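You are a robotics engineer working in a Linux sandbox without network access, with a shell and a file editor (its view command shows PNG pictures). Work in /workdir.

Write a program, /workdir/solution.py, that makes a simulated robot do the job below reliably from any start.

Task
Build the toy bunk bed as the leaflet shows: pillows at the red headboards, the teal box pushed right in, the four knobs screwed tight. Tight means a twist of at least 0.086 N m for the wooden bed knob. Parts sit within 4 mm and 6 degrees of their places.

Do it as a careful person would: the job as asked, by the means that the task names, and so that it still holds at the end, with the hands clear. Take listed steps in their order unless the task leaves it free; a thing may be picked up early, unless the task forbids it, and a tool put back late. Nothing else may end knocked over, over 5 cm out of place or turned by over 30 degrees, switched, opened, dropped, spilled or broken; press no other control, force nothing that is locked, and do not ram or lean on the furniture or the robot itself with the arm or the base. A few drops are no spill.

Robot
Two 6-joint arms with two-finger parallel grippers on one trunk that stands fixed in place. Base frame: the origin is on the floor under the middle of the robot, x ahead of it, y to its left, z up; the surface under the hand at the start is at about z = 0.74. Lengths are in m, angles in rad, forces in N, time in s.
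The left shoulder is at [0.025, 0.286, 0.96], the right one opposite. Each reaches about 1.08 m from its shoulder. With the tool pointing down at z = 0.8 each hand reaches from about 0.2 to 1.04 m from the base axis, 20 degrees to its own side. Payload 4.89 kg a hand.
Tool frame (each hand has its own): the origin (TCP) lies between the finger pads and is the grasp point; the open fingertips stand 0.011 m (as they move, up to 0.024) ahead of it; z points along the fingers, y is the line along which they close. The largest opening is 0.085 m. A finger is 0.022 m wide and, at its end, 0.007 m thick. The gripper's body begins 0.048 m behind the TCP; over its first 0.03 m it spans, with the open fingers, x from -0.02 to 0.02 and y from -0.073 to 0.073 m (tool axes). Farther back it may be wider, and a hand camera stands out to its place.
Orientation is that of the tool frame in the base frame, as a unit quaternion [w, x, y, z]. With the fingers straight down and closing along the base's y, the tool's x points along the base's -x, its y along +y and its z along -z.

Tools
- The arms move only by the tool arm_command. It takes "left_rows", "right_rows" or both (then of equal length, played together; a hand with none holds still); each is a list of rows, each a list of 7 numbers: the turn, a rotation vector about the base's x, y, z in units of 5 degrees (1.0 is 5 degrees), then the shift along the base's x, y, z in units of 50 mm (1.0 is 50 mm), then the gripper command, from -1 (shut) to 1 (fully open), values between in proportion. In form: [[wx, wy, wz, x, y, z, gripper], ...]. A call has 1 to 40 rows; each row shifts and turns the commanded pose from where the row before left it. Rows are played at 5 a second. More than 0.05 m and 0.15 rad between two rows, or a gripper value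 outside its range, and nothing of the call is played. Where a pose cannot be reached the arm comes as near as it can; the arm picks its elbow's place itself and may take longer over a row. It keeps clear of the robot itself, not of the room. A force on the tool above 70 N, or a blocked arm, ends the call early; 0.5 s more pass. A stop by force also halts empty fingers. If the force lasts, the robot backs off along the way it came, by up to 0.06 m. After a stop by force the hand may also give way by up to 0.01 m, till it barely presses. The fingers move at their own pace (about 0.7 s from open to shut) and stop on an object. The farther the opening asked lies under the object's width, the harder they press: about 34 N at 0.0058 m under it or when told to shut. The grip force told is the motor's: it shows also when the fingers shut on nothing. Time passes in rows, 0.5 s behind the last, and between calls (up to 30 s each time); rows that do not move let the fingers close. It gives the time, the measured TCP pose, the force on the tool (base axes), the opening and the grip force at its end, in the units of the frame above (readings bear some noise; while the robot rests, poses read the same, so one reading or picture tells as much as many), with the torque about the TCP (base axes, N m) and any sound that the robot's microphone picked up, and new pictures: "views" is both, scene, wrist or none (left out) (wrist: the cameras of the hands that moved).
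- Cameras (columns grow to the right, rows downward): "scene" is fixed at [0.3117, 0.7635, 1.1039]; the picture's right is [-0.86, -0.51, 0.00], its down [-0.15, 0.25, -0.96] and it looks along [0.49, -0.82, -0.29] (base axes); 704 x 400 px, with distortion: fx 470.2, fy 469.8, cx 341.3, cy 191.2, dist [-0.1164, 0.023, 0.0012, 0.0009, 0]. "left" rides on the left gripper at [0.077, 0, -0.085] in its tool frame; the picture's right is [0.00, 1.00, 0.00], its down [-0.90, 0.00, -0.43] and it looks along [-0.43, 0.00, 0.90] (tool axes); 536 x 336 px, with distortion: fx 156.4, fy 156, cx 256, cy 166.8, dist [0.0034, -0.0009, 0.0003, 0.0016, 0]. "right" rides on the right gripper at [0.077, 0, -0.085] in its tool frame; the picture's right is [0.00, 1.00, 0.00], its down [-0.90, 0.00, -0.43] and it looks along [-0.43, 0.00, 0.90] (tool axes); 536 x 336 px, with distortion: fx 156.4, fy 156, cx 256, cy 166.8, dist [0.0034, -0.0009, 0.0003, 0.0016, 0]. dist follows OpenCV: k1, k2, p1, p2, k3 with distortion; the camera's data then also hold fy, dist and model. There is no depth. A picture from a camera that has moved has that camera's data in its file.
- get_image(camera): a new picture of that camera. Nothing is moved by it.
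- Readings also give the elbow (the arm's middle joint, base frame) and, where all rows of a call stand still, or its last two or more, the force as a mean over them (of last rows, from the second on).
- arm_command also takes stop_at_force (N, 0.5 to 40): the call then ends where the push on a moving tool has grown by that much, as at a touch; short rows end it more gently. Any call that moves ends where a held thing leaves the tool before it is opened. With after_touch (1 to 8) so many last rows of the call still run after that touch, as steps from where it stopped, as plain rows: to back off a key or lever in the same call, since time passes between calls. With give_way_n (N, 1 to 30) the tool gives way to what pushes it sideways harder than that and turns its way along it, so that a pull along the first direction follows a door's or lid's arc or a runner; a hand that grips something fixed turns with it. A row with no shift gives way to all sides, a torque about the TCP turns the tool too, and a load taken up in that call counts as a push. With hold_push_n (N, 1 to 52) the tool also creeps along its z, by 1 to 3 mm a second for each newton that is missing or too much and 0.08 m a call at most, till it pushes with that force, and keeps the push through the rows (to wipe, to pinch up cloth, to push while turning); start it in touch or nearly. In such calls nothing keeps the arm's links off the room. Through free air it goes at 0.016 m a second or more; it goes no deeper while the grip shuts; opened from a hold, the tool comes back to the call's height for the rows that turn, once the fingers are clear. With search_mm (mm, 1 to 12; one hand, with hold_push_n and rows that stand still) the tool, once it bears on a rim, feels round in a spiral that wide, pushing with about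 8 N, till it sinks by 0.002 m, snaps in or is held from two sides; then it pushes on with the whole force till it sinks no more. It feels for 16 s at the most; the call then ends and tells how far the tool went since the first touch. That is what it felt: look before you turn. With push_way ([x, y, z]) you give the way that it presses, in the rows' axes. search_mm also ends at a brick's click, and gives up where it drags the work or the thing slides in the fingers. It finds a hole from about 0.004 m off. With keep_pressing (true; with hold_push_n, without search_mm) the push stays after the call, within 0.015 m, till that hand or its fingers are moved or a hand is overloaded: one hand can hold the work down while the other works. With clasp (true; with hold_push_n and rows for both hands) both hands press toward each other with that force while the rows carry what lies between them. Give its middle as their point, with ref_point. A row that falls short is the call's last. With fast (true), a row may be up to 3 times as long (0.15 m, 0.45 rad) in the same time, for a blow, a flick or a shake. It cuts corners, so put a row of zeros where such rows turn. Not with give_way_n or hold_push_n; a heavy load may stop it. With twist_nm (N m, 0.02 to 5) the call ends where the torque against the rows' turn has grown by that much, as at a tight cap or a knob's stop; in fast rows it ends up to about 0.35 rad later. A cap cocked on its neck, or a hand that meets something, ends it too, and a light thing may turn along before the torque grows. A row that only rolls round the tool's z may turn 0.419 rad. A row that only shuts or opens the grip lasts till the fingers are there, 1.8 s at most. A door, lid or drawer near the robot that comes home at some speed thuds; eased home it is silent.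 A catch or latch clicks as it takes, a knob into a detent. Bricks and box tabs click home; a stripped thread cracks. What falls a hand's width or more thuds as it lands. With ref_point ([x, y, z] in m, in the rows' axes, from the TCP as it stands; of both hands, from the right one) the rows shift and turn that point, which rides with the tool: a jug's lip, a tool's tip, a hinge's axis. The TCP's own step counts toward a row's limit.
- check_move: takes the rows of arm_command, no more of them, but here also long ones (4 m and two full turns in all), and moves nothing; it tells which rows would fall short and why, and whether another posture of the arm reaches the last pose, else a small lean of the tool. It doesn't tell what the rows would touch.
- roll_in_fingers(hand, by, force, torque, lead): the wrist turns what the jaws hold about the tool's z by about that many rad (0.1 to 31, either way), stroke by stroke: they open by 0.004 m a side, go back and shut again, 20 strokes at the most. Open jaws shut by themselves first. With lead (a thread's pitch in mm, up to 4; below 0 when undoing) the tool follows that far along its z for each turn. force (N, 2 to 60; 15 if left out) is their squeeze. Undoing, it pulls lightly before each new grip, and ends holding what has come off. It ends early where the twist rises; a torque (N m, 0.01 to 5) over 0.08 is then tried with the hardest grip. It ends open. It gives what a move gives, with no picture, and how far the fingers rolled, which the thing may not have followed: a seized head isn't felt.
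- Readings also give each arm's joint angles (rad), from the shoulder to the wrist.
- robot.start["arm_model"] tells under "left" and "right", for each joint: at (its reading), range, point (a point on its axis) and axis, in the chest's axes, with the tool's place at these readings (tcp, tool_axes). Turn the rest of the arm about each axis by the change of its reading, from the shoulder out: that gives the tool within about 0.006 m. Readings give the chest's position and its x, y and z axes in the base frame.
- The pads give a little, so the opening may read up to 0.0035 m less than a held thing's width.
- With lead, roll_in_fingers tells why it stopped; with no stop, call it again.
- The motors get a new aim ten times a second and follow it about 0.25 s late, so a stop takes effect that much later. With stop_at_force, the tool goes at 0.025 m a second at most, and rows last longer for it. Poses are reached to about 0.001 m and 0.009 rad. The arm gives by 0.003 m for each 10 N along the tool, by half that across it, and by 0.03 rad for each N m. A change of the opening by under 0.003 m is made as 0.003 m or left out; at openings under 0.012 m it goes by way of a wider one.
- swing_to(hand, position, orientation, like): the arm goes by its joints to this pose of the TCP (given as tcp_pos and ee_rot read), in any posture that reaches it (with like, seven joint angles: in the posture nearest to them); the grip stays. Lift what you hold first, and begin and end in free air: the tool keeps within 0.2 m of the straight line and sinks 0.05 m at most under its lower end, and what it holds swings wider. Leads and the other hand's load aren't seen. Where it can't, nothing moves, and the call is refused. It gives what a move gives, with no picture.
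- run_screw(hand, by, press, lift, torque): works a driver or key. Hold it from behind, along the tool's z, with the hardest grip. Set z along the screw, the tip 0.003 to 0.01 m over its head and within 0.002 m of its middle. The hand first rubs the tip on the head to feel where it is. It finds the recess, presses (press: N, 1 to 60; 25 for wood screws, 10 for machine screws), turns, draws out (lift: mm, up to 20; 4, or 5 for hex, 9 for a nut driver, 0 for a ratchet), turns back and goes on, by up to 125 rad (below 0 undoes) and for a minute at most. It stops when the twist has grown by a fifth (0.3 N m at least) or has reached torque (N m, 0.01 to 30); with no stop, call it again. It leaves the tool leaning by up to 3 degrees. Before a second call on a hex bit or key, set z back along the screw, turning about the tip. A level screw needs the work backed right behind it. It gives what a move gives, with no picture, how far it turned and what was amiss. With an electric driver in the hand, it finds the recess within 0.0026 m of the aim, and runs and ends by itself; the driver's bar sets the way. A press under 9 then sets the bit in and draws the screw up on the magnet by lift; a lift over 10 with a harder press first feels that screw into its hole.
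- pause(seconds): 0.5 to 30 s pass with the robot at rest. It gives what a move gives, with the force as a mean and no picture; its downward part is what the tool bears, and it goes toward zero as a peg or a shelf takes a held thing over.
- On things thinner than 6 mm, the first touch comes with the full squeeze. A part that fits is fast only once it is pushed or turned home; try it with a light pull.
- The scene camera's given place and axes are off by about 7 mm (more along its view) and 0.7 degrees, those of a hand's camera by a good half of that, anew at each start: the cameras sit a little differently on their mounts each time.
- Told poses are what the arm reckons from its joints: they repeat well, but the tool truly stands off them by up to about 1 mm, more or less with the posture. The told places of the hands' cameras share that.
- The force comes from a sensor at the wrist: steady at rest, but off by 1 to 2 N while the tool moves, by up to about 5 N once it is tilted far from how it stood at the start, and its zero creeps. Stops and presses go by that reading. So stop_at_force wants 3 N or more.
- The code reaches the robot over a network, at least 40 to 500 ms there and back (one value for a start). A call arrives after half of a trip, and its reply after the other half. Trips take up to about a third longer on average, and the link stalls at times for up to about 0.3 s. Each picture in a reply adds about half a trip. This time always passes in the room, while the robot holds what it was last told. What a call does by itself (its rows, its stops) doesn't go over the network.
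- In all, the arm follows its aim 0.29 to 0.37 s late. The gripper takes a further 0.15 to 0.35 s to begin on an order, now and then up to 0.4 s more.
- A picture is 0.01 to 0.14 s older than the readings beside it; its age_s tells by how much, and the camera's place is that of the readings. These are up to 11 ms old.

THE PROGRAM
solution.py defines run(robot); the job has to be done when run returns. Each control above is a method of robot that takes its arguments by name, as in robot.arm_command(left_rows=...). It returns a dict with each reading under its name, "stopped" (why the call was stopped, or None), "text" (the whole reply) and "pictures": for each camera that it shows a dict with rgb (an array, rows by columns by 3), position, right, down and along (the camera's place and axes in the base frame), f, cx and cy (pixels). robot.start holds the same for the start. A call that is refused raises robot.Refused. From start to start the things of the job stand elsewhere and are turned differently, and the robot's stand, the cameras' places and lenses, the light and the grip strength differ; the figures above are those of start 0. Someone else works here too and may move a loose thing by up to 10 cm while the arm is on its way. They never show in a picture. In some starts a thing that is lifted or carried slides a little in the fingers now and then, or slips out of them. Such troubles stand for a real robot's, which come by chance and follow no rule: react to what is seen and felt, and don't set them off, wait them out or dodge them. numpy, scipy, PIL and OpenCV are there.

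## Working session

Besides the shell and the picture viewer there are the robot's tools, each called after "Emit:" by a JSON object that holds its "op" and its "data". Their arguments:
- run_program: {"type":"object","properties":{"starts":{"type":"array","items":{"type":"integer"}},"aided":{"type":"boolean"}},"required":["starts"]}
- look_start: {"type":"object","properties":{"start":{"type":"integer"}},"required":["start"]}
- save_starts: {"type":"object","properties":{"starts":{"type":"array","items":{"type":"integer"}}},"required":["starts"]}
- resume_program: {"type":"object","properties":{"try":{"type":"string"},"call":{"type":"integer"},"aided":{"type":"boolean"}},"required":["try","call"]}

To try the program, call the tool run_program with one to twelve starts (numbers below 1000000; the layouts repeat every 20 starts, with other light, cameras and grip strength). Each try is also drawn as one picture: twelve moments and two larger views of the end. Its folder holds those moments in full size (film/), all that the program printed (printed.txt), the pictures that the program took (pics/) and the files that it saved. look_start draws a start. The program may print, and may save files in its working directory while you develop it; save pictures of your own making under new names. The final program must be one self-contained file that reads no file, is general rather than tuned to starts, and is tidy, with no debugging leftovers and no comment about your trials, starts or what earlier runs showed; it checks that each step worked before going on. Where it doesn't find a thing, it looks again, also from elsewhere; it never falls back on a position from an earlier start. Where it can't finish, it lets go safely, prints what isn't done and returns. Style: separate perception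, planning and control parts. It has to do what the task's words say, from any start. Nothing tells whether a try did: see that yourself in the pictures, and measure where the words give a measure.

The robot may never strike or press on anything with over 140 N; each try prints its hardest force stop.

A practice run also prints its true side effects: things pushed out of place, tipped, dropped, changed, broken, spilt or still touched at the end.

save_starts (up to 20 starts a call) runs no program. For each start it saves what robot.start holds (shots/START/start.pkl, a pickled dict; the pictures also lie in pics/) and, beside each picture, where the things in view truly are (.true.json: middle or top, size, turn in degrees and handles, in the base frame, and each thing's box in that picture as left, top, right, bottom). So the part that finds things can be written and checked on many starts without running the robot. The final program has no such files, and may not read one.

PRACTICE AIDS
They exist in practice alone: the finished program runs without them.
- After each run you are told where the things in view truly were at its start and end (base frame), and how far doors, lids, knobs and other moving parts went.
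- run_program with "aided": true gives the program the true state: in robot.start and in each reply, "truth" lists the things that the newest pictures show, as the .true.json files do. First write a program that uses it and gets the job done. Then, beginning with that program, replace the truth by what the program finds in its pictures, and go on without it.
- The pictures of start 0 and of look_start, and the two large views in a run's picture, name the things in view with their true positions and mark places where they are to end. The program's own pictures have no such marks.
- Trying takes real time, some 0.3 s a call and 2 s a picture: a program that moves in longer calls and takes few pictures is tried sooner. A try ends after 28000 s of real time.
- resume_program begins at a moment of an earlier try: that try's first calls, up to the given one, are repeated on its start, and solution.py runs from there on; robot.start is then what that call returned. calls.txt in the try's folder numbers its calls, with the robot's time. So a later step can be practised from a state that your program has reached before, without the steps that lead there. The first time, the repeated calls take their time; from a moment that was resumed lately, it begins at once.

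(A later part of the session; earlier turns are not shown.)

View /workdir/runs/024_start79/film.png

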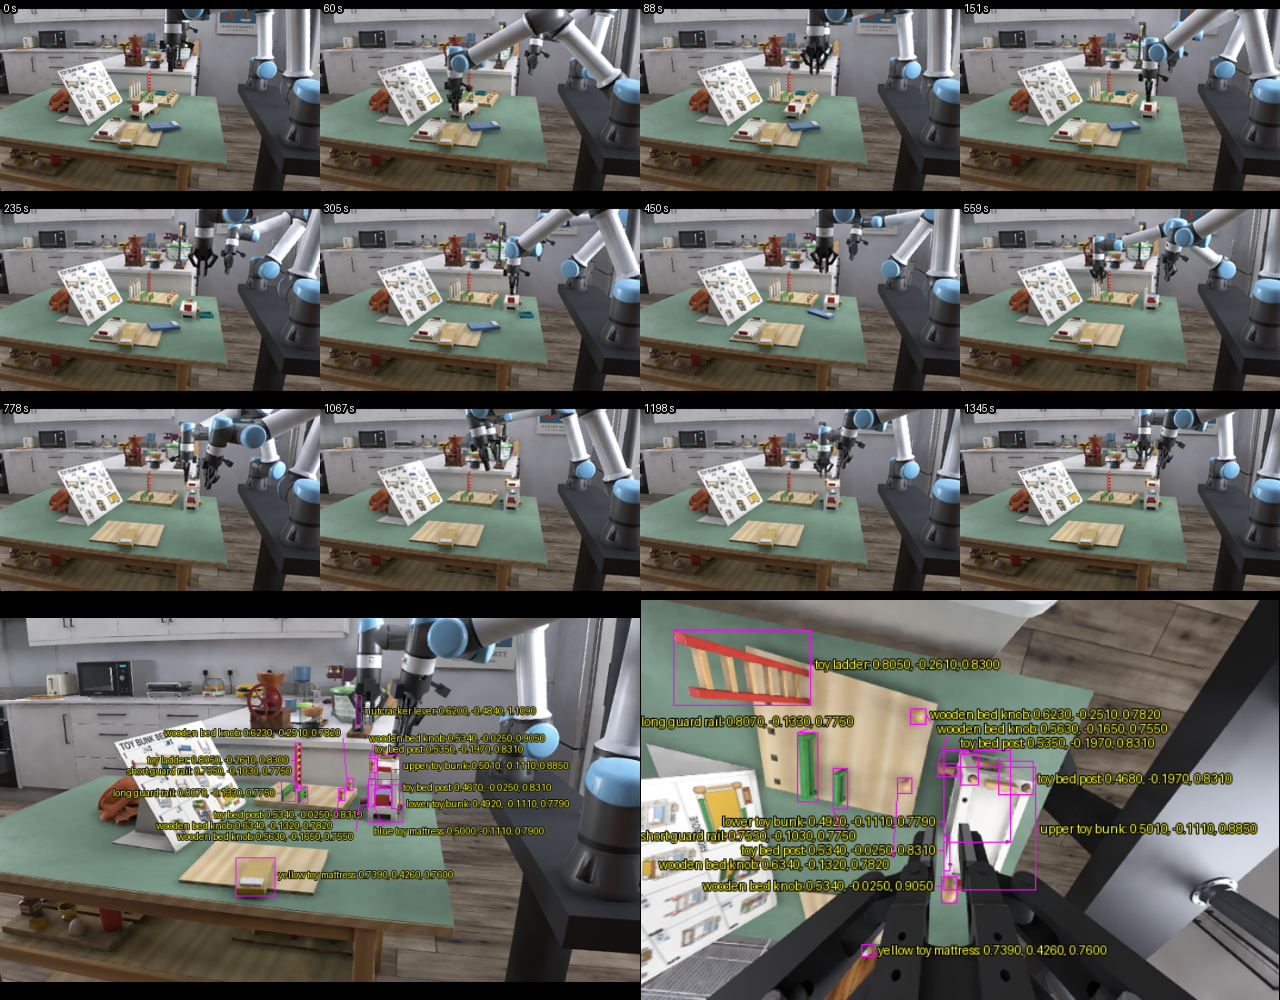

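```bash
cd /workdir && ls src dev runs | head -100 && wc -l src/*.py && cat src/00_head.py src/10_geometry.py src/20_shapes.py
```

```text
dev:
__pycache__
ba0.py
build.py
cal.py
cam9.pkl
cam9b.pkl
col.npy
col.py
d3.py
dimlib.py
dims.py
dims2.py
dry.py
dry2.py
hooks.py
load.py
log.py
logsheet.py
mont.py
posts9.pkl
ref.pkl
ref.py
replay.py
scene20.pkl
scene21.pkl
scene22.pkl
scene23.pkl
scene24.pkl
scene25.pkl
scene26.pkl
scene27.pkl
scene28.pkl
scene29.pkl
scene30.pkl
scene31.pkl
scene32.pkl
scene33.pkl
scene34.pkl
scene35.pkl
scene36.pkl
scene37.pkl
scene38.pkl
scene39.pkl
shapes0.py
sub.py
t1.py
t2.py
t3.py
t4.py
t5.py
t6.py
tw.py
views_old.py
x1.py
xdrop.py
xh.py
xl.py

runs:
002_start0
003_start8
004_start8
005_start9
006_start9
007_start9
008_start9
009_start9
010_start9
011_start9
012_start9
013_start9
014_start9
015_start9
016_start9
017_start9
018_start9
019_start20
019_start21
019_start22
019_start23
019_start24
019_start25
019_start26
019_start27
019_start28
019_start29
020_start30
020_start31
020_start32
020_start33
021_start34
021_start35
021_start36
021_start37
021_start38
021_start39
021_start40
021_start41
022_start38
    13 src/00_head.py
   224 src/10_geometry.py
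    99 src/20_shapes.py
   118 src/25_kit.py
   293 src/30_views.py
   205 src/40_scene.py
   224 src/45_finder.py
    96 src/50_arm.py
   238 src/60_planner.py
   106 src/70_arms.py
   507 src/80_builder.py
  2123 total
"""Builds the toy bunk bed of the leaflet with two arms and their hand cameras."""

from collections import Counter
from contextlib import suppress
from dataclasses import dataclass, field
from functools import cached_property, lru_cache
from itertools import islice, permutations, product, takewhile

import cv2
import numpy as np
from numpy.linalg import norm
from scipy.spatial import ConvexHull
from scipy.spatial.transform import Rotation
# ======================================================================================
# Geometry
# ======================================================================================

MM = 0.001
X, Y, Z = np.eye(3)


def frame(position=(0, 0, 0), rotation=None):
    """A 4 x 4 rigid transform."""
    pose = np.eye(4)
    pose[:3, 3] = position
    if rotation is not None:
        pose[:3, :3] = rotation
    return pose


def spin(rotvec):
    return frame(rotation=cv2.Rodrigues(np.asarray(rotvec, float))[0])


def turn(axis, degrees):
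    return spin(np.asarray(axis, float) * np.radians(degrees))


def shift(x=0.0, y=0.0, z=0.0):
    """A translation given in millimetres."""
    return frame(np.array([x, y, z]) * MM)


def inverse(pose):
    return frame(-pose[:3, :3].T @ pose[:3, 3], pose[:3, :3].T)


def rigid(pose):
    """The pose without the skew that rounding leaves in it."""
    return frame(pose[:3, 3], Rotation.from_matrix(pose[:3, :3]).as_matrix())


def transform(pose, points):
    return np.asarray(points) @ pose[:3, :3].T + pose[:3, 3]


def moved(pose, offset):
    """The pose shifted along the axes of the frame it is given in."""
    return frame(offset) @ pose


def raised(pose, height):
    return moved(pose, height * Z)


def rotvec_between(first, second):
    return Rotation.from_matrix(second[:3, :3] @ first[:3, :3].T).as_rotvec()


def degrees_between(first, second):
    return float(np.degrees(norm(rotvec_between(first, second))))


def distance(first, second):
    return float(norm(first[:3, 3] - second[:3, 3]))


def yaw_of(pose):
    return float(np.degrees(np.arctan2(pose[1, 0], pose[0, 0])))


def tilt_of(pose):
    return float(np.degrees(np.arccos(np.clip(pose[2, 2], -1, 1))))


def wrap(degrees):
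    return (degrees + 180) % 360 - 180


def unit(vectors):
    return vectors / np.maximum(norm(vectors, axis=-1, keepdims=True), 1e-12)


class Solid:
    """A convex body of one paint: the hull of points given in millimetres."""

    def __init__(self, points, paint):
        self.points = np.asarray(points, float) * MM
        self.paint = paint
        hull = ConvexHull(self.points)
        self.planes = hull.equations[np.unique(hull.equations.round(5), axis=0, return_index=True)[1]]
        self.facets, self.facet_normals = hull.simplices, hull.equations[:, :3]
        facet, corner = np.nonzero(hull.neighbors > np.arange(len(hull.simplices))[:, None])
        normals = np.stack([self.facet_normals[facet], self.facet_normals[hull.neighbors[facet, corner]]], 1)
        ends = np.stack([hull.simplices[facet, (corner + 1) % 3], hull.simplices[facet, (corner + 2) % 3]], 1)
        bent = (normals[:, 0] * normals[:, 1]).sum(1) < 0.9999
        self.edges, self.edge_normals = ends[bent], normals[bent]
        self.low, self.high = self.points.min(0), self.points.max(0)
        self.middle = (self.low + self.high) / 2
        self.radius = norm(self.points - self.middle, axis=1).max()

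    def cast(self, origin, rays):
        """Where unit rays from one origin enter the body (inf for a miss) and the normal there."""
        depth, normal = np.full(len(rays), np.inf), np.zeros((len(rays), 3))
        to_middle = self.middle - origin
        near = np.flatnonzero(to_middle @ to_middle - (rays @ to_middle) ** 2 < self.radius ** 2)
        if len(near):
            slope = rays[near] @ self.planes[:, :3].T
            slope[np.abs(slope) < 1e-9] = 1e-9
            reach = -(self.planes[:, :3] @ origin + self.planes[:, 3]) / slope
            entries = np.where(slope < 0, reach, -np.inf)
            entry = entries.max(1)
            hit = (entry > 0) & (entry < np.where(slope > 0, reach, np.inf).min(1))
            depth[near[hit]] = entry[hit]
            normal[near[hit]] = self.planes[entries[hit].argmax(1), :3]
        return depth, normal

    def sweeps(self, points, way, margin):
        """Whether the body comes within a margin of any point as it moves off along a unit vector."""
        offsets = points - self.middle
        points = points[(offsets ** 2).sum(1) - (offsets @ way) ** 2 < (self.radius + margin) ** 2]
        slope = self.planes[:, :3] @ way
        slope[np.abs(slope) < 1e-9] = 1e-9
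        reach = (points @ self.planes[:, :3].T + self.planes[:, 3] - margin) / slope
        return bool((reach[:, slope > 0].max(1, initial=0) < reach[:, slope < 0].min(1)).any())

    def at(self, pose):
        return Solid(transform(pose, self.points) / MM, self.paint)


class Shape:
    """A rigid thing made of solids. Marks are flat outlines on upward faces, such as holes."""

    def __init__(self, solids, marks=()):
        self.solids, self.marks = list(solids), list(marks)
        bodies = self.solids + self.marks
        first = np.cumsum([0] + [len(body.points) for body in bodies])
        self.points = np.vstack([body.points for body in bodies])
        self.edges = np.vstack([body.edges + start for body, start in zip(bodies, first)])
        self.edge_normals = np.vstack([body.edge_normals for body in bodies])
        self.on_mark = self.edges[:, 0] >= first[len(self.solids)]
        self.sharp = ((self.edge_normals[:, 0] * self.edge_normals[:, 1]).sum(1) < 0.6) & ~self.on_mark
        self.low, self.high = self.points.min(0), self.points.max(0)
        self.middle = (self.low + self.high) / 2
        self.radius = norm(self.points - self.middle, axis=1).max()
        self.corners = self.points[ConvexHull(self.points).vertices]

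    def cast(self, origin, rays):
        """Depth, normal and paint (-1 for a miss) that unit rays from one origin meet first."""
        depth, normal = np.full(len(rays), np.inf), np.zeros((len(rays), 3))
        paint = np.full(len(rays), -1)
        for body in self.solids + self.marks:
            body_depth, body_normal = body.cast(origin, rays)
            nearer = body_depth < depth + (4 * MM if body in self.marks else 0)
            depth[nearer], normal[nearer], paint[nearer] = body_depth[nearer], body_normal[nearer], body.paint
        return depth, normal, paint

    def gap(self, points):
        """A lower bound of each point's distance from the shape; negative inside."""
        return np.min([(points @ s.planes[:, :3].T + s.planes[:, 3]).max(1) for s in self.solids], axis=0)

    @cached_property
    def skin(self):
        """Points spread evenly over the outer surface, with their normals and paints."""
        random = np.random.default_rng(0)
        triangles = np.vstack([s.points[s.facets] for s in self.solids])
        normals = np.vstack([s.facet_normals for s in self.solids])
        paints = np.concatenate([np.full(len(s.facets), s.paint) for s in self.solids])
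        areas = norm(np.cross(triangles[:, 1] - triangles[:, 0], triangles[:, 2] - triangles[:, 0]), axis=1) / 2
        count = int(np.clip(areas.sum() / (3 * MM) ** 2, 500, 4000))
        chosen = random.choice(len(areas), count, p=areas / areas.sum())
        points = (triangles[chosen] * random.dirichlet(np.ones(3), count)[:, :, None]).sum(1)
        outer = self.gap(points + 0.3 * MM * normals[chosen]) > 0
        return points[outer], normals[chosen][outer], paints[chosen][outer]

    def bottom(self, pose):
        return transform(pose, self.corners)[:, 2].min()

    def top(self, pose):
        return transform(pose, self.corners)[:, 2].max()

    def settled(self, down):
        """The pose in which the shape rests on the plane z = 0 with about that side down, its middle over the origin."""
        planes = ConvexHull(self.corners).equations
        centre = self.skin[0].mean(0)
        feet = centre - planes[:, :3] * (planes[:, :3] @ centre + planes[:, 3])[:, None]
        steady = planes[(feet @ planes[:, :3].T + planes[:, 3]).max(1) < 1e-6, :3]
        rotation = Rotation.align_vectors([-Z], [steady[(steady @ down).argmax()]])[0].as_matrix()
        pose = frame(-rotation @ self.middle, rotation)
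        return raised(pose, -self.bottom(pose))


def span(extent):
    """A pair of limits; a single number stands for plus and minus that much."""
    return (-extent, extent) if np.isscalar(extent) else tuple(sorted(extent))


def block(x, y, z, paint, rounding=0.0):
    """A box between the given limits, its edges optionally rounded."""
    corners = np.array(list(product(span(x), span(y), span(z))), float)
    if not rounding:
        return Solid(corners, paint)
    outward = np.sign(corners - corners.mean(0))
    octant = unit(np.array([(2, 0, 0), (0, 2, 0), (0, 0, 2), (1, 1, 1)] + list(permutations((0, 1, 1.732)))))
    return Solid((corners[:, None] + outward[:, None] * rounding * (octant - 1)).reshape(-1, 3), paint)


def lathe(profile, paint, place=None, sides=16):
    """A convex body of revolution about z from (radius, height) pairs, set at a place."""
    angles = np.arange(sides) * 2 * np.pi / sides
    swell = 2 / (1 + np.cos(np.pi / sides))
    points = [(swell * r * np.cos(a), swell * r * np.sin(a), z) for r, z in profile for a in angles]
    return Solid(points if place is None else transform(place, np.array(points) * MM) / MM, paint)


def tenon(x, half, z, chamfer, paint):
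    """An upright square pin with a chamfered lower end."""
    levels = [(half - chamfer, z[0]), (half, z[0] + chamfer), (half, z[1])]
    return Solid([(x + i * r, j * r, height) for r, height in levels for i, j in product((-1, 1), repeat=2)], paint)


def square_hole(x, y, z, half):
    return block((x - half, x + half), (y - half, y + half), (z, z + 0.02), DARK)


def round_hole(x, y, z, radius):
    return lathe([(radius, z), (radius, z + 0.02)], DARK, shift(x, y), sides=12)
# ======================================================================================
# The shapes of the kit and of the hand, in millimetres
#
# Bunks and mattresses: x from head to foot, y from the front to the back, z up from the underside.
# ======================================================================================

TABLE, WHITE, WOOD, BOARD, RED, TEAL, GREEN, BLUE, YELLOW, DARK = range(10)

POST_HOLES = [(x, y) for y in (34, -34) for x in (-86, 86)]
LOWER_TOP, UPPER_TOP, RECESS_DEPTH = 43.3, 17.3, 5
POST_TENON, POST_SHOULDER, POST_LENGTH = 17.5, 101.5, 130
RAIL_PEG, LADDER_FOOT, STEP_TOP = 11, 16, 19.3
KNOB_BALL, KNOB_RADIUS = 28, 11


def tray(outer, inner, bottom, floor, top, paint):
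    """A floor with four walls; outer and inner are half sizes."""
    return ([block(*outer, (bottom, floor), paint)]
            + [block(outer[0], (s * inner[1], s * outer[1]), (floor, top), paint) for s in (-1, 1)]
            + [block((s * inner[0], s * outer[0]), inner[1], (floor, top), paint) for s in (-1, 1)])


def bunk_frame(bottom, top, head_top, foot_top):
    return tray((95, 43), (76, 31), bottom, top - RECESS_DEPTH, top, WHITE) + [
        block((-90, -82), 20, (top - 2, head_top), RED, 2), block((82, 90), 20, (top - 2, foot_top), WOOD, 2)]


def lower_bunk_shape():
    legs = [block((x - 9, x + 9), (y - 9, y + 9), (0, 22), WHITE) for x, y in POST_HOLES]
    guides = [block(x, 42.5, (0, 22), WHITE) for x in ((-75, -69.5), (-10.5, -5))]
    step = block((16, 76), (-60, -43), (0, STEP_TOP), WOOD)
    holes = [square_hole(x, y, LOWER_TOP, 5.3) for x, y in POST_HOLES]
    return Shape(bunk_frame(22, LOWER_TOP, 78, 59.5) + legs + guides + [step],
                 holes + [square_hole(x, -51, STEP_TOP, 4.5) for x in (26, 66)])


def upper_bunk_shape():
    holes = [round_hole(x, y, 16, 4.5) for x, y in POST_HOLES]
    holes += [round_hole(x, y, 16, 3.25) for x, y in ((-60, -37), (0, -37), (-56, 37), (56, 37))]
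    return Shape(bunk_frame(0, UPPER_TOP, 33, 33), holes)


def mattress_shape(paint):
    return Shape([block(74.5, 29.5, (0, 15.5), paint, 2.5), block((-69, -40.5), 23, (13, 22.3), WHITE, 2.5)])


def post_shape():
    dowel = lathe([(3.8, POST_SHOULDER), (3.8, POST_LENGTH - 1.5), (2.6, POST_LENGTH)], WOOD)
    return Shape([tenon(0, 4.9, (0, POST_TENON), 1.5, WOOD), block(7.9, 7.9, (POST_TENON, POST_SHOULDER), WHITE), dowel])


def rail_shape(half_span):
    pegs = [lathe([(1.9, 0), (2.9, 1.2), (2.9, RAIL_PEG)], WOOD, shift(x), 12) for x in span(half_span)]
    stiles = [block((x - 4, x + 4), 4, (RAIL_PEG, 47), GREEN) for x in span(half_span)]
    bars = [block(half_span - 4, 3.8, z, GREEN) for z in ((20.6, 26), (35, 46))]
    return Shape(pegs + stiles + bars)


def ladder_shape():
    rungs = [block(16, 3.2, (z - 2.8, z + 2.8), WOOD) for z in range(39, 160, 23)]
    return Shape([tenon(x, 3.9, (0, 166), 1.2, RED) for x in (-20, 20)] + rungs)


def knob_shape():
    ball = [(KNOB_RADIUS * np.sin(a), KNOB_BALL + KNOB_RADIUS * np.cos(a)) for a in np.radians(range(8, 150, 15))]
    return Shape([lathe([(7.9, 0), (7.9, 21)], WOOD), lathe(ball, WOOD, sides=20)])


def box_shape():
    handle = shift(0, -36, 9.8) @ turn(X, 90)
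    return Shape(tray((27.9, 35.8), (24.8, 32.7), 0, 3, 18.5, TEAL)
                 + [lathe([(r, z[0]), (r, z[1])], WOOD, handle, 12) for r, z in ((2.8, (0, 6.2)), (4.8, (6.2, 9)))])


def finger_reach(opening):
    """How far the fingertips stand ahead of the TCP: they swing forward as they close."""
    return (np.sqrt(57.5 ** 2 - (opening / MM / 2 - 5.7) ** 2) - 33) * MM


@lru_cache(maxsize=None)
def gripper_shape(opening_mm):
    """The hand in its tool frame; the two pads come first."""
    h, tip = opening_mm / 2, finger_reach(opening_mm * MM) / MM
    elbow = (np.interp(h, (0, 17.5, 42.5), (55, 61, 62)), np.interp(h, (0, 17.5, 42.5), (-63, -72, -87)))

    def plates(half_width, outline):
        return [Solid([(x, s * y, z) for x in span(half_width) for y, z in outline], DARK) for s in (-1, 1)]

    pads = plates(11, [(h, tip), (h + 7.5, tip), (h + 7.5, tip - 38), (h, tip - 38)])
    backs = plates(8, [(h + 7, tip - 4), (h + 13, tip - 8), (h + 15, tip - 40), (h + 7, tip - 40)])
    knuckles = plates(14, [(h + 2, tip - 38), (h + 14, tip - 38), (h + 31, tip - 46), (elbow[0] + 7, elbow[1]),
                           (elbow[0] + 3, elbow[1] - 7), (30, -90), (h + 2, tip - 50)])
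    links = plates(19.5, [(h + 2, tip - 40), (h + 13, tip - 40), (h + 14, tip - 48), (20, -83), (7, -80), (7, -72)])
    palm = plates(19.5, [(0, -52), (17, -52), (30, -60), (38, -76), (38, -100), (0, -100)])
    body = lathe([(24, -82), (39, -98), (39, -190)], DARK, sides=12)
    socket = block((-62, -36), 16, (-130, -88), DARK)
    camera = Solid([(x, y, z) for y in (-24, 24) for x, z in ((66, -90), (88, -80), (99, -102), (77, -113))], DARK)
    bracket = Solid([(x, y, z) for y in (-9, 9) for x, z in ((72, -98), (77, -110), (36, -135), (36, -118))], DARK)
    return Shape(pads + backs + knuckles + links + palm + [body, socket, camera, bracket])
```

```bash
cd /workdir && cat src/25_kit.py src/50_arm.py
```

```text
# ======================================================================================
# The kit and its leaflet
# ======================================================================================

@dataclass
class Pinch:
    """A place where the fingers can take a part, in millimetres."""
    point: tuple
    axis: np.ndarray        # the fingers close along it
    width: float
    bite: float             # how far the fingertips reach past the point


@dataclass(eq=False)
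class Kind:
    name: str
    shape: Shape
    pinches: list           # the best comes first
    turns: int = 1          # it looks the same so many times in a turn about its z
    peg: float = 0.0        # how many millimetres of its foot stand in a hole
    telltale: int = None    # the paint of the piece that tells one end from the other

    @property
    def round(self):
        return self.turns > 4

    @cached_property
    def symmetries(self):
        return [turn(Z, 360 * k / self.turns) for k in range(self.turns)]

    @cached_property
    def rests(self):
        """The ways in which it can rest on a level surface, upright first."""
        sides = {1: (X, Y, -X, -Y), 2: (X, Y)}.get(self.turns, (X,))
        return [self.shape.settled(down) for down in (-Z, *sides, Z)]

    @cached_property
    def slants(self):
        """The ways in which it can lie on a broad side with one end propped up."""
        lowest, poses = min(map(self.shape.top, self.rests)), []
        for rest, angle in product(self.rests, (-32, 32)):
            if self.shape.top(rest) < 1.3 * lowest:
                length, width, _ = np.ptp(transform(rest, self.shape.corners), axis=0)
                poses.append(turn(Y if length > width else X, angle) @ rest)
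        return [raised(pose, -self.shape.bottom(pose)) for pose in poses]

    @cached_property
    def pieces(self):
        """The shapes of the telltale piece and of the rest."""
        return [Shape(s for s in self.shape.solids if (s.paint == self.telltale) is own) for own in (True, False)]

    def turned_like(self, pose, other):
        """The pose that looks the same as this one and is turned most like the other."""
        if self.round:
            return pose @ turn(Z, yaw_of(inverse(pose) @ other))
        return min((pose @ symmetry for symmetry in self.symmetries), key=lambda same: degrees_between(same, other))

    def misfit(self, pose, place):
        """By how many millimetres and degrees a pose is off a place."""
        offset = transform(pose, self.shape.middle) - transform(place, self.shape.middle)
        return np.array([norm(offset) / MM, degrees_between(self.turned_like(pose, place), place)])


def rail_kind(name, half_span):
    ends = span(half_span - 16)
    pinches = [Pinch((x, 0, 40.5), Y, 8, 7.5) for x in (0, *ends)] + [Pinch((x, 0, 33.3), Z, 25.5, 6) for x in ends]
    if half_span < 35:
        pinches.append(Pinch((0, 0, 39), X, 2 * half_span + 8, 6))
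    return Kind(name, rail_shape(half_span), pinches, turns=2, peg=RAIL_PEG)


def mattress_kind(name, paint):
    pinches = [Pinch((x, 0, 12), Y, 59, 3) for x in (0, 58, -58)]
    pinches += [Pinch((x, y, 7.75), Z, 15.5, 8) for x, y in ((0, -18), (0, 18), (58, 0))]
    return Kind(name, mattress_shape(paint), pinches, telltale=WHITE)


LOWER_BUNK = Kind("lower bunk", lower_bunk_shape(), [
    Pinch((-86, 0, 62), X, 8, 12), Pinch((86, 0, 53), X, 8, 6.5), *(Pinch((x, y, 9), Y, 18, 8) for x, y in POST_HOLES)])
UPPER_BUNK = Kind("upper bunk", upper_bunk_shape(), telltale=RED, pinches=[
    *(Pinch((x, 0, 26.5), X, 8, 6.5) for x in (-86, 86)), *(Pinch((0, y, 8.65), Z, 17.5, 7) for y in (-37, 37))])
BOX = Kind("teal box", box_shape(), [Pinch((0, y, 11), X, 56, 6) for y in (-20, 0, 20)], telltale=WOOD)
BLUE_MATTRESS, YELLOW_MATTRESS = mattress_kind("blue mattress", BLUE), mattress_kind("yellow mattress", YELLOW)
POST = Kind("post", post_shape(), [Pinch((0, 0, z), axis, 16, 10) for z in (92, 70) for axis in (X, Y)],
            turns=4, peg=POST_TENON)
KNOB = Kind("knob", knob_shape(), [Pinch((0, 0, KNOB_BALL), turn(Z, a)[:3, 1], 22, 8.5) for a in range(0, 180, 30)],
            turns=12)
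LONG_RAIL, SHORT_RAIL = rail_kind("long rail", 56), rail_kind("short rail", 30)
LADDER = Kind("ladder", ladder_shape(), [Pinch((0, 0, 154), Y, 6.5, 6), Pinch((0, 0, 152), X, 48, 6),
                                         Pinch((0, 0, 115), X, 48, 6)], turns=2, peg=LADDER_FOOT)
RACK = Kind("drilled board", Shape([block(115, 145, (0, 23), BOARD)]), [], turns=2)
PLAIN_BOARD = Kind("plain board", Shape([block(109.5, 145, (0, 9), BOARD)]), [], turns=2)


@dataclass(eq=False)
class Step:
    """One part's place in the bed."""
    name: str
    kind: Kind
    base: Kind              # the part that takes it
    seat: np.ndarray        # its pose in that part's frame
    depth: float            # how many millimetres it goes in


CORNERS = ["back head", "back foot", "front head", "front foot"]
LEAFLET = [
    Step("lower bunk", LOWER_BUNK, LOWER_BUNK, np.eye(4), 0),
    Step("teal box", BOX, LOWER_BUNK, shift(-40, -6.5), 0),
    Step("blue mattress", BLUE_MATTRESS, LOWER_BUNK, shift(z=38.3), 5.5),
    *(Step(f"{corner} post", POST, LOWER_BUNK, shift(x, y, 26), 18) for corner, (x, y) in zip(CORNERS, POST_HOLES)),
    Step("upper bunk", UPPER_BUNK, LOWER_BUNK, shift(z=128), 28),
    *(Step(f"{corner} knob", KNOB, UPPER_BUNK, shift(x, y, 17.5), 10.5) for corner, (x, y) in zip(CORNERS, POST_HOLES)),
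    Step("yellow mattress", YELLOW_MATTRESS, UPPER_BUNK, shift(z=12.3), 5.5),
    Step("long rail", LONG_RAIL, UPPER_BUNK, shift(0, 37, 6.7), 11),
    Step("short rail", SHORT_RAIL, UPPER_BUNK, shift(-30, -37, 6.7), 11),
    Step("ladder", LADDER, LOWER_BUNK, shift(46, -51, 4), 16),
]
KIT = Counter(sorted((step.kind for step in LEAFLET), key=lambda kind: -kind.shape.radius))
# ======================================================================================
# Planning: the arms' reach
# ======================================================================================

FINGERS_DOWN = turn(Y, 180)
ROLL_LIMIT = 172


def hand_pose(position, heading=0.0, pitch=0.0):
    """A tool pose whose camera looks along a heading; pitch tips the fingers that way from straight down."""
    return frame(position) @ turn(Z, heading) @ turn(Y, -pitch) @ FINGERS_DOWN


@dataclass
class Posture:
    angles: np.ndarray      # swing of the shoulder, pitch and lean of the wrist, roll of the tool (degrees)
    elbow: float            # bend of the elbow (degrees)
    chain: np.ndarray       # shoulder, elbow, three wrist points and the hand's root
    easy: bool              # whether the arm can take it with room to spare

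    @staticmethod
    def orientation(angles):
        swing, pitch, lean, roll = angles
        return turn(Z, swing) @ turn(Y, pitch) @ turn(X, lean) @ turn(Z, roll) @ FINGERS_DOWN

    def spine(self):
        """Points along the forearm and the wrist."""
        return np.vstack([np.linspace(a, b, 6) for a, b in zip(self.chain[1:], self.chain[2:])])


class Kinematics:
    """One arm's inverse kinematics, elbow up and wrist down."""

    def __init__(self, start, side):
        chest = frame(start["chest position"], np.array(start["chest axes"]).T)
        model = start["arm_model"][side]
        base, _, _, elbow, wrist, knuckle, flange = transform(chest, model["point"])
        lateral = chest[:3, :3] @ model["axis"][1]
        tool_z = chest[:3, :3] @ np.array(model["tool_axes"])[2]
        centre = flange + tool_z * (tool_z @ (knuckle - flange))
        self.base = base
        self.upper_arm, self.forearm = norm(elbow - base), norm(wrist - elbow)
        self.offset, self.wrist = lateral @ (knuckle - base), norm(centre - knuckle)
        self.hand = norm(transform(chest, model["tcp"]) - centre)

    def solve(self, pose):
        """The posture that comes nearest to a tool pose."""
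        centre = pose[:3, 3] - self.hand * pose[:3, 2]
        across = centre - self.base
        swing = np.degrees(np.arctan2(across[1], across[0]) - np.arcsin(self.offset / max(norm(across[:2]), 0.22)))
        wrist_turn = (turn(Z, -swing) @ pose @ FINGERS_DOWN)[:3, :3]
        pitch, lean, roll = np.degrees([np.arctan2(wrist_turn[0, 2], wrist_turn[2, 2]),
                                        np.arcsin(np.clip(-wrist_turn[1, 2], -1, 1)),
                                        np.arctan2(wrist_turn[1, 0], wrist_turn[1, 1])])
        outward, lateral = turn(Z, swing)[:3, :2].T
        knuckle = centre - self.wrist * (turn(Z, swing) @ turn(Y, pitch))[:3, 0]
        wrist = knuckle - self.offset * lateral
        out, up = outward @ (wrist - self.base), wrist[2] - self.base[2]
        a, b = self.upper_arm, self.forearm
        bend = np.arccos(np.clip((out * out + up * up - a * a - b * b) / (2 * a * b), -1, 1))
        shoulder = np.arctan2(out, up) - np.arctan2(b * np.sin(bend), a + b * np.cos(bend))
        fold = np.degrees(shoulder + bend) - pitch
        easy = (norm(across[:2]) > 0.22 and 18 < np.degrees(bend) < 152 and 25 < fold < 203
                and abs(lean) < 72 and abs(roll) < ROLL_LIMIT)
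        elbow = self.base + a * (np.sin(shoulder) * outward + np.cos(shoulder) * Z)
        chain = np.array([self.base, elbow, wrist, knuckle, centre, centre + 0.06 * pose[:3, 2]])
        return Posture(np.array([swing, pitch, lean, roll]), float(np.degrees(bend)), chain, easy)

    def reaches(self, pose):
        return self.solve(pose).easy

    def roll(self, pose):
        return self.solve(pose).angles[3]

    def limb(self, pose):
        """Points along the forearm, the wrist and the hand, and at its camera."""
        return np.vstack([self.solve(pose).spine(), transform(pose, [(0, 0, 0), (0, 0, -0.08), (0.05, 0, -0.09)])])

    def gap(self, pose, points):
        """How near the arm comes to any of the points."""
        return norm(self.limb(pose)[:, None] - points, axis=2).min()

    def path(self, start, goal, stride=0.04, stride_degrees=7.0):
        """Poses along a straight line, turning the way the wrist can."""
        first, last = self.solve(start), self.solve(goal)
        by_joints = norm(last.angles - first.angles) > 20
        sweep = np.abs(last.angles - first.angles).sum() if by_joints else degrees_between(start, goal)
        count = int(max(1, np.ceil(distance(start, goal) / stride), np.ceil(sweep / stride_degrees)))
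        poses = []
        for share in np.arange(1, count + 1) / count:
            if by_joints:
                rotation = Posture.orientation(first.angles + share * (last.angles - first.angles))
            else:
                rotation = spin(share * rotvec_between(start, goal)) @ start
            poses.append(frame(start[:3, 3] + share * (goal[:3, 3] - start[:3, 3]), rotation[:3, :3]))
        return poses
```

```bash
cd /workdir && cat src/60_planner.py src/70_arms.py
```

```text
# ======================================================================================
# Planning: grasps, routes, viewpoints and places
# ======================================================================================

HOVER = 0.07                # how high above a grasp the hand stops to look
SURVEY_HEIGHT = 1.02
LOOKING_PLACES = [(0.6, 0.05), (0.45, -0.06), (0.76, 0.16), (0.45, 0.16), (0.76, -0.06)]    # they cover the arms' reach
ARMS_APART = 0.18
STEEPEST = 62               # the tool's largest tilt from straight down (degrees)
BOX_LANE = (-85.5, -40.5)   # how far out of its place the box is set down, and let go (mm)

# Ever tighter ways to fit a hand in: extra opening (mm), room around its body (mm), and what that costs.
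SQUEEZES = [(14, 10, 0.0), (10, 5, 0.6), (6, 1.5, 1.8)]


@dataclass
class Grasp:
    tool: np.ndarray        # the tool's pose in the part's frame
    reach: float            # how far ahead of the TCP the pads meet the part
    width: float            # mm
    cost: float


@dataclass
class Transfer:
    hand: object
    grasp: Grasp
    goal: np.ndarray        # the part's pose at the end
    opening: float = 0.0    # mm, on the way to the part
    cost: float = np.inf


def steepness(tool):
    return 180 - tilt_of(tool)


def backed_off(tool, length):
    """A tool pose moved as nearly upward as it can be without moving the way that the fingers close."""
    return moved(tool, length * unit(Z - tool[2, 1] * tool[:3, 1]))


def letting_go(width):
    """The opening (mm) that frees a part of that width."""
    return max(width + 8, 15)


def grasps(kind, pose):
    """The ways to take a thing that lies at a pose, with the pads off what it lies on."""
    for rank, pinch in enumerate(kind.pinches):
        point, tip = np.array(pinch.point) * MM, finger_reach(pinch.width * MM)
        reach = tip - pinch.bite * MM
        pad_ends = np.array(list(product(span(11 * MM), span((pinch.width / 2 + 7.5) * MM), [tip])))
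        lowest = max(kind.shape.bottom(pose) + 1.8 * MM, transform(pose, point)[2] - (pinch.bite + 1) * MM
                     - abs(pose[2, :3] @ pinch.axis) * pad_ends[:, 1].max())
        ahead = X if pinch.axis[2] else -Z
        for closing, swing in product((pinch.axis, -pinch.axis), range(0, 360, 15)):
            axes = np.column_stack([np.cross(closing, ahead), closing, ahead])
            tool = pose @ frame(point, axes) @ turn(Y, swing) @ frame(-reach * Z)
            if steepness(tool) < STEEPEST:
                tool = inverse(pose) @ raised(tool, max(0, lowest - transform(tool, pad_ends)[:, 2].min()))
                across, _, along = transform(inverse(tool), point)
                if abs(across) < 10 * MM and along < tip + 1.5 * MM:
                    yield Grasp(tool, reach, pinch.width, 0 if kind.round else 0.5 * (rank // (kind.turns // 4 + 1)))


class Planner:
    def __init__(self, scene, hands):
        self.scene, self.hands = scene, hands

    def skyline(self, margin, *but):
        return cv2.dilate(np.maximum(self.scene.heights(*but), self.scene.surroundings), disc(margin))

    def cloud(self, *but):
        """Points on all other things."""
        return np.vstack([transform(pose, np.vstack([shape.skin[0], shape.corners]))
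                          for shape, pose in self.scene.bodies(*but)])

    def fits(self, tool, opening, cloud, room):
        """Whether the hand can come down to a pose, with so many millimetres of room around its body."""
        gripper = gripper_shape(round(opening))
        corners = transform(tool, gripper.points)
        if (corners[:, 2] < read_map(self.scene.surroundings, corners) + 0.5 * MM).any():
            return False
        near = (cloud > corners.min(0) - 0.012).all(1) & (cloud[:, :2] < corners[:, :2].max(0) + 0.012).all(1)
        points, way = transform(inverse(tool), cloud[near]), (inverse(tool) @ backed_off(tool, 1))[:3, 3]
        return not any(solid.sweeps(points, way, (0.5 if index < 4 else room) * MM)
                       for index, solid in enumerate(gripper.solids))

    @staticmethod
    def strain(hand, tool, skyline):
        """How awkward a tool pose is for an arm; infinite if it is out of reach."""
        posture = hand.kinematics.solve(tool)
        spine = posture.spine()
        if not posture.easy or hand.sign * tool[1, 3] < -0.27 or (spine[:, 2] < read_map(skyline, spine) + 0.055).any():
            return np.inf
        _, pitch, lean, roll = posture.angles
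        across = max(0, -hand.sign * posture.chain[4, 1])
        return ((steepness(tool) / 30) ** 2 + abs(lean) / 90 + max(0, pitch) / 90 + (roll / 200) ** 2
                + max(0, 45 - posture.elbow) / 30 + 2 * across)

    def transfer(self, thing, goals, start=None, steepest=STEEPEST, slide=np.eye(4)):
        """The best way to bring a thing to one of the goal poses, and on by a slide, in one grasp; or None."""
        start = thing.pose if start is None else start
        skyline, options = self.skyline(0.05, thing), []
        for grasp in grasps(thing.kind, start):
            wanted = [goal for goal in goals if steepness(goal @ grasp.tool) < steepest]
            for hand in self.hands if wanted else ():
                crossing = max(0, hand.sign * (wanted[0][1, 3] - start[1, 3]))
                cost = grasp.cost + 8 * crossing + self.strain(hand, start @ grasp.tool, skyline)
                if cost < np.inf:
                    options += [(cost + self.strain(hand, goal @ grasp.tool, skyline), Transfer(hand, grasp, goal))
                                for goal in wanted]
        others, own = self.cloud(thing), transform(start, thing.shape.skin[0])
        best, least = None, np.inf
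        for cost, plan in sorted(options, key=lambda option: option[0]):
            take, leave = start @ plan.grasp.tool, plan.goal @ plan.grasp.tool
            ends = [(tool, letting_go(plan.grasp.width)) for tool in (leave, plan.goal @ slide @ plan.grasp.tool)]
            for slack, room, extra in SQUEEZES:
                plan.opening = min(plan.grasp.width + slack, 85)
                if (cost + extra < least and self.fits(take, plan.opening, own, 1)
                        and all(self.fits(tool, opening, others, room) for tool, opening in [(take, plan.opening)] + ends)):
                    route = self.route(plan.hand, backed_off(take, HOVER), raised(leave, HOVER), thing, inverse(plan.grasp.tool))
                    if all(plan.hand.kinematics.reaches(tool) for tool in route):
                        best = plan
                        least = plan.cost = cost + extra
                    break
        return best

    def stopover(self, thing, goals, **wishes):
        """A transfer to a free spot that leaves a thing lying better for being brought to the goals; or None."""
        lying = frame(-thing.middle * (1, 1, 0) - thing.shape.bottom(thing.pose) * Z) @ thing.pose
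        options = []
        for spot in self.free_spots(thing):
            for rest, yaw in product(thing.kind.rests[1 if thing.kind.peg else 0:], range(0, 360, 45)):
                plan = tilt_of(rest) < tilt_of(lying) + 30 and self.transfer(thing, [spot @ turn(Z, yaw) @ rest])
                if plan:
                    onward = self.transfer(thing, goals, start=plan.goal, **wishes)
                    options.append((plan.cost + (onward.cost if onward else 100 + tilt_of(rest)), plan))
            if any(cost < 100 for cost, _ in options):
                break
        return min(options, key=lambda option: option[0], default=(0, None))[1]

    def drag(self, thing):
        """A hand, its pose with shut fingers on a thing, and the shift that draws the thing into the open; or None."""
        points, clearance = transform(thing.pose, thing.shape.skin[0]), self.clearance(thing, above=thing.middle[2])
        upward = points[(thing.shape.skin[1] @ thing.pose[2, :3] > 0.7) & (points[:, 2] > thing.middle[2])]
        touch = upward[(norm((upward - thing.middle)[:, :2], axis=1) - 4 * upward[:, 2]).argmin()]
        shifts = [0.04 * turn(Z, bearing)[:3, 0] for bearing in range(0, 360, 15)]
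        pull = max(shifts, key=lambda way: sum(read_map(clearance, points + k * way).min() for k in (0.3, 0.6, 1, 1.3)))
        cloud, skyline = self.cloud(thing), self.skyline(0.05, thing)
        tools = [hand_pose(touch, heading, pitch) @ turn(Z, roll) @ frame(-finger_reach(0) * Z)
                 for pitch, roll, heading in product((0, 20, 40), (0, 90, 180, 270), range(0, 360, 30))]
        options = [(self.strain(hand, tool, skyline), hand, raised(tool, 0.012 * np.sin(np.radians(steepness(tool)))))
                   for hand in self.hands for tool in tools]
        for cost, hand, tool in sorted(options, key=lambda option: option[0]):
            if cost < np.inf and self.fits(tool, 0, cloud, 3) and self.fits(moved(tool, pull), 0, cloud, 3):
                return hand, tool, pull
        return None

    def route(self, hand, start, goal, load=None, hold=None):
        """Tool poses that lead up, across over everything, and down to the goal."""
        skyline, points = self.skyline(0.028, load), gripper_shape(85).points
        if load:
            points = np.vstack([points, transform(hold, np.vstack([load.shape.skin[0][:150], load.shape.corners]))])
        across = [start] + hand.kinematics.path(start, goal)
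        spots = np.array([transform(tool, points) for tool in across])
        heights = np.array([tool[2, 3] for tool in across])
        needed = heights + np.maximum((read_map(skyline, spots) + 0.025 - spots[..., 2]).max(1), 0)
        order = np.arange(len(needed))
        needed = (needed - 0.027 * np.abs(order[:, None] - order)).max(1)
        needed = np.minimum(np.maximum.accumulate(needed), np.maximum.accumulate(needed[::-1])[::-1])
        across = [raised(tool, lift) for tool, lift in zip(across, needed - heights)]
        return hand.kinematics.path(start, across[0]) + across + across[-1:] + hand.kinematics.path(across[-1], goal)

    def lookout(self, hand, point, busy):
        """A pose from which a hand watches a point from its own side, clear of the other's (hand, pose) pairs."""
        skyline = self.skyline(0.02)

        def safe(tool):
            corners = transform(tool, gripper_shape(15).points)
            return (hand.kinematics.reaches(tool) and tool[0, 3] > 0.28
                    and read_map(self.scene.unknown, tool[:3, 3]) < 0.05
                    and (corners[:, 2] > read_map(skyline, corners) + 0.01).all())

        tools = [frame((*point[:2], TABLE_HEIGHT + lift)) @ turn(Z, hand.sign * bearing) @ frame(hand.sign * reach * Y)
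                 @ turn(X, -18 * hand.sign) @ FINGERS_DOWN
                 for reach, lift, bearing in product((0.27, 0.33, 0.42), (0.22, 0.28), (25, 10, -5, 45, -25, 65))]
        parked = hand_pose((0.33, hand.sign * 0.36, 1.08), -25 * hand.sign)
        taken = np.vstack([other.kinematics.limb(tool) for other, tool in busy])
        return max([*filter(safe, tools), parked], key=lambda tool: min(hand.kinematics.gap(tool, taken), ARMS_APART))

    def survey(self, point):
        """Sets of poses from which both hands look at the surroundings of a point from all sides."""
        x, y = np.clip(point[:2], (0.45, -0.06), (0.76, 0.16))
        for ahead, aside, heading, pitch in ((-0.1, 0.2, 0, 15), (0, 0.2, -90, 0), (0.06, 0.2, 0, -15), (0, 0.18, 90, -8)):
            poses = {}
            for hand in self.hands:
                tool = hand_pose((x + ahead, y + hand.sign * aside, SURVEY_HEIGHT), hand.sign * heading, pitch)
                nearer = (moved(tool, -back * X) for back in np.arange(0, 0.3, 0.02))
                poses[hand] = next((pose for pose in nearer if hand.kinematics.reaches(pose)), hand.home)
            yield poses

    def close_looks(self, hand, point):
        """Poses from which a hand sees a point from near by, from different sides."""
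        height = max(point[2] + 0.07, read_map(self.skyline(0.08), point) + 0.015)
        tools = [hand_pose((*point[:2], height), heading) @ shift(x=25) for heading in (-100, 0, 100)]
        return [tool for tool in tools if hand.kinematics.reaches(tool)]

    def clearance(self, *but, above=TABLE_HEIGHT + MM):
        """A map of the distance to the nearest edge of the table or thing that stands above a height."""
        free = (self.scene.heights(*but) < above) & (self.scene.table > 0)
        return CELL * cv2.distanceTransform(free.astype(np.uint8), cv2.DIST_L2, 5)

    def building_site(self):
        """A pose for the lower bunk that both hands reach, its front to the robot, with room for sliding the box in."""
        clearance = self.clearance(*self.scene.group(self.scene.the(LOWER_BUNK)))
        needed = np.array([(x, y, 0) for x in range(-95, 96, 19) for y in (-60, 0, 43)]
                          + [(x, y, 0) for x in (-75, -5) for y in (-85, -110)]) * MM

        def merit(site):
            room = read_map(clearance, transform(site, needed)).min()
            return min(room, 0.06) - 0.1 * norm(site[:2, 3] - (0.52, 0.03))

        return max((frame((x, y, TABLE_HEIGHT)) @ turn(Z, -90)
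                    for x in np.arange(0.41, 0.7, 0.01) for y in np.arange(-0.15, 0.2, 0.01)), key=merit)

    def free_spots(self, thing):
        """Open places on the table, in easy reach and not far from a thing; the best comes first."""
        spots = np.array(list(product(np.arange(0.38, 0.8, 0.01), np.arange(-0.3, 0.35, 0.01), [TABLE_HEIGHT])))
        room = read_map(self.clearance(thing), spots) - thing.shape.radius
        crowding = np.mean([read_map(self.skyline(margin, thing), spots) for margin in (0.08, 0.14, 0.2)], axis=0)
        merit = np.minimum(room, 0.05) - 0.3 * crowding - 0.05 * norm(spots - thing.middle, axis=1)
        for _ in range(3):
            best = spots[merit.argmax()]
            yield frame(best)
            merit[(norm(spots - best, axis=1) < 0.12) | (room < 0.005)] = -np.inf
            if merit.max() == -np.inf:
                return
# ======================================================================================
# Control: the arms
# ======================================================================================

MOST_ROWS = 40
EMPTY = 3.0                 # shut fingers with a smaller opening (mm) hold nothing


class Trouble(Exception):
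    """Something didn't go as meant; the step may be tried again after a look around."""


class Hand:
    def __init__(self, start, side):
        self.side, self.sign = side, 1 if side == "left" else -1
        self.kinematics, self.camera = Kinematics(start, side), Camera()
        self.asked_opening = 85.0
        self.load = self.grasp = None
        self.hold = np.eye(4)           # the load's pose in the tool frame
        self.read(start)
        self.home = self.pose

    def read(self, reply):
        w, *xyz = reply[f"{self.side}_ee_rot"]
        self.pose = frame(reply[f"{self.side}_tcp_pos"], Rotation.from_quat([*xyz, w]).as_matrix())
        self.twist = reply[f"{self.side}_wrist_torque"][2]
        self.opening = reply[f"{self.side}_opening"] / MM
        self.squeeze = reply[f"{self.side}_grasp_force"]
        if self.load:
            self.load.pose = self.pose @ self.hold

    def tool_for(self, pose):
        """The tool pose that puts the load at a pose."""
        return pose @ inverse(self.hold)

    def rows(self, path):
        return [[*map(float, np.degrees(rotvec_between(a, b)) / 5), *map(float, (b - a)[:3, 3] / 0.05),
                 float(self.asked_opening / 42.5 - 1)] for a, b in zip([self.pose] + path, path)]

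    def unload(self):
        thing, self.load = self.load, None
        thing.carried = False
        return thing


class Arms:
    def __init__(self, robot):
        self.robot = robot
        self.hands = [Hand(robot.start, side) for side in ("left", "right")]

    def other(self, hand):
        return self.hands[hand is self.hands[0]]

    def look(self, *hands):
        blockers = [(gripper_shape(round(np.clip(hand.opening, 0, 85))), hand.pose) for hand in self.hands]
        return [View(self.robot.get_image(camera=hand.side)["pictures"][hand.side], hand.camera, blockers)
                for hand in hands or self.hands]

    def play(self, paths, **options):
        """Moves hands through their lists of poses together; gives the reason if that is cut short."""
        length = max(map(len, paths.values()))
        rows = {f"{hand.side}_rows": hand.rows(path + path[-1:] * (length - len(path))) for hand, path in paths.items()}
        for first in range(0, length, MOST_ROWS):
            try:
                reply = self.robot.arm_command(**{name: part[first:first + MOST_ROWS] for name, part in rows.items()},
                                               **options)
            except self.robot.Refused as refusal:
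                raise Trouble(f"a move was refused: {refusal}") from refusal
            for hand in self.hands:
                hand.read(reply)
            for hand in self.hands:
                if hand.load and hand.opening < max(hand.grasp.width - 6, EMPTY):
                    thing = hand.unload()
                    thing.pose, thing.lost = raised(thing.pose, TABLE_HEIGHT - thing.shape.bottom(thing.pose)), True
                    raise Trouble(f"the {thing.kind.name} slipped out of the fingers")
            if reply["stopped"]:
                return reply["stopped"]
        return None

    def follow(self, paths):
        """Moves hands through free air and lets them come to rest."""
        stopped = self.play({hand: path + path[-1:] for hand, path in paths.items()})
        if stopped:
            raise Trouble(f"a move was stopped: {stopped}")
        for hand, path in paths.items():
            if distance(hand.pose, path[-1]) > 0.012:
                raise Trouble(f"the {hand.side} hand fell short")

    def move(self, hand, goal):
        self.follow({hand: hand.kinematics.path(hand.pose, goal)})

    def feel(self, hand, goal, force=5, stride=0.005):
        """Moves slowly till the goal or a touch, and tells whether the way was free."""
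        return not self.play({hand: hand.kinematics.path(hand.pose, goal, stride, 3) + [goal]}, stop_at_force=force)

    def jiggle(self, hand):
        """Rubs round in a small circle with a light push, so that a load which bears on a rim drops in."""
        low = raised(hand.pose, -1.2 * MM)
        self.play({hand: [moved(low, 2.2 * MM * turn(Z, angle)[:3, 0]) for angle in range(0, 390, 30)] + [low]})

    def grip(self, hand, opening):
        """Opens the fingers to so many millimetres, or shuts them."""
        hand.asked_opening = opening
        for _ in range(3):
            if abs(hand.opening - opening) > 2 and (opening or hand.squeeze < 10):
                self.play({hand: [hand.pose]})
```

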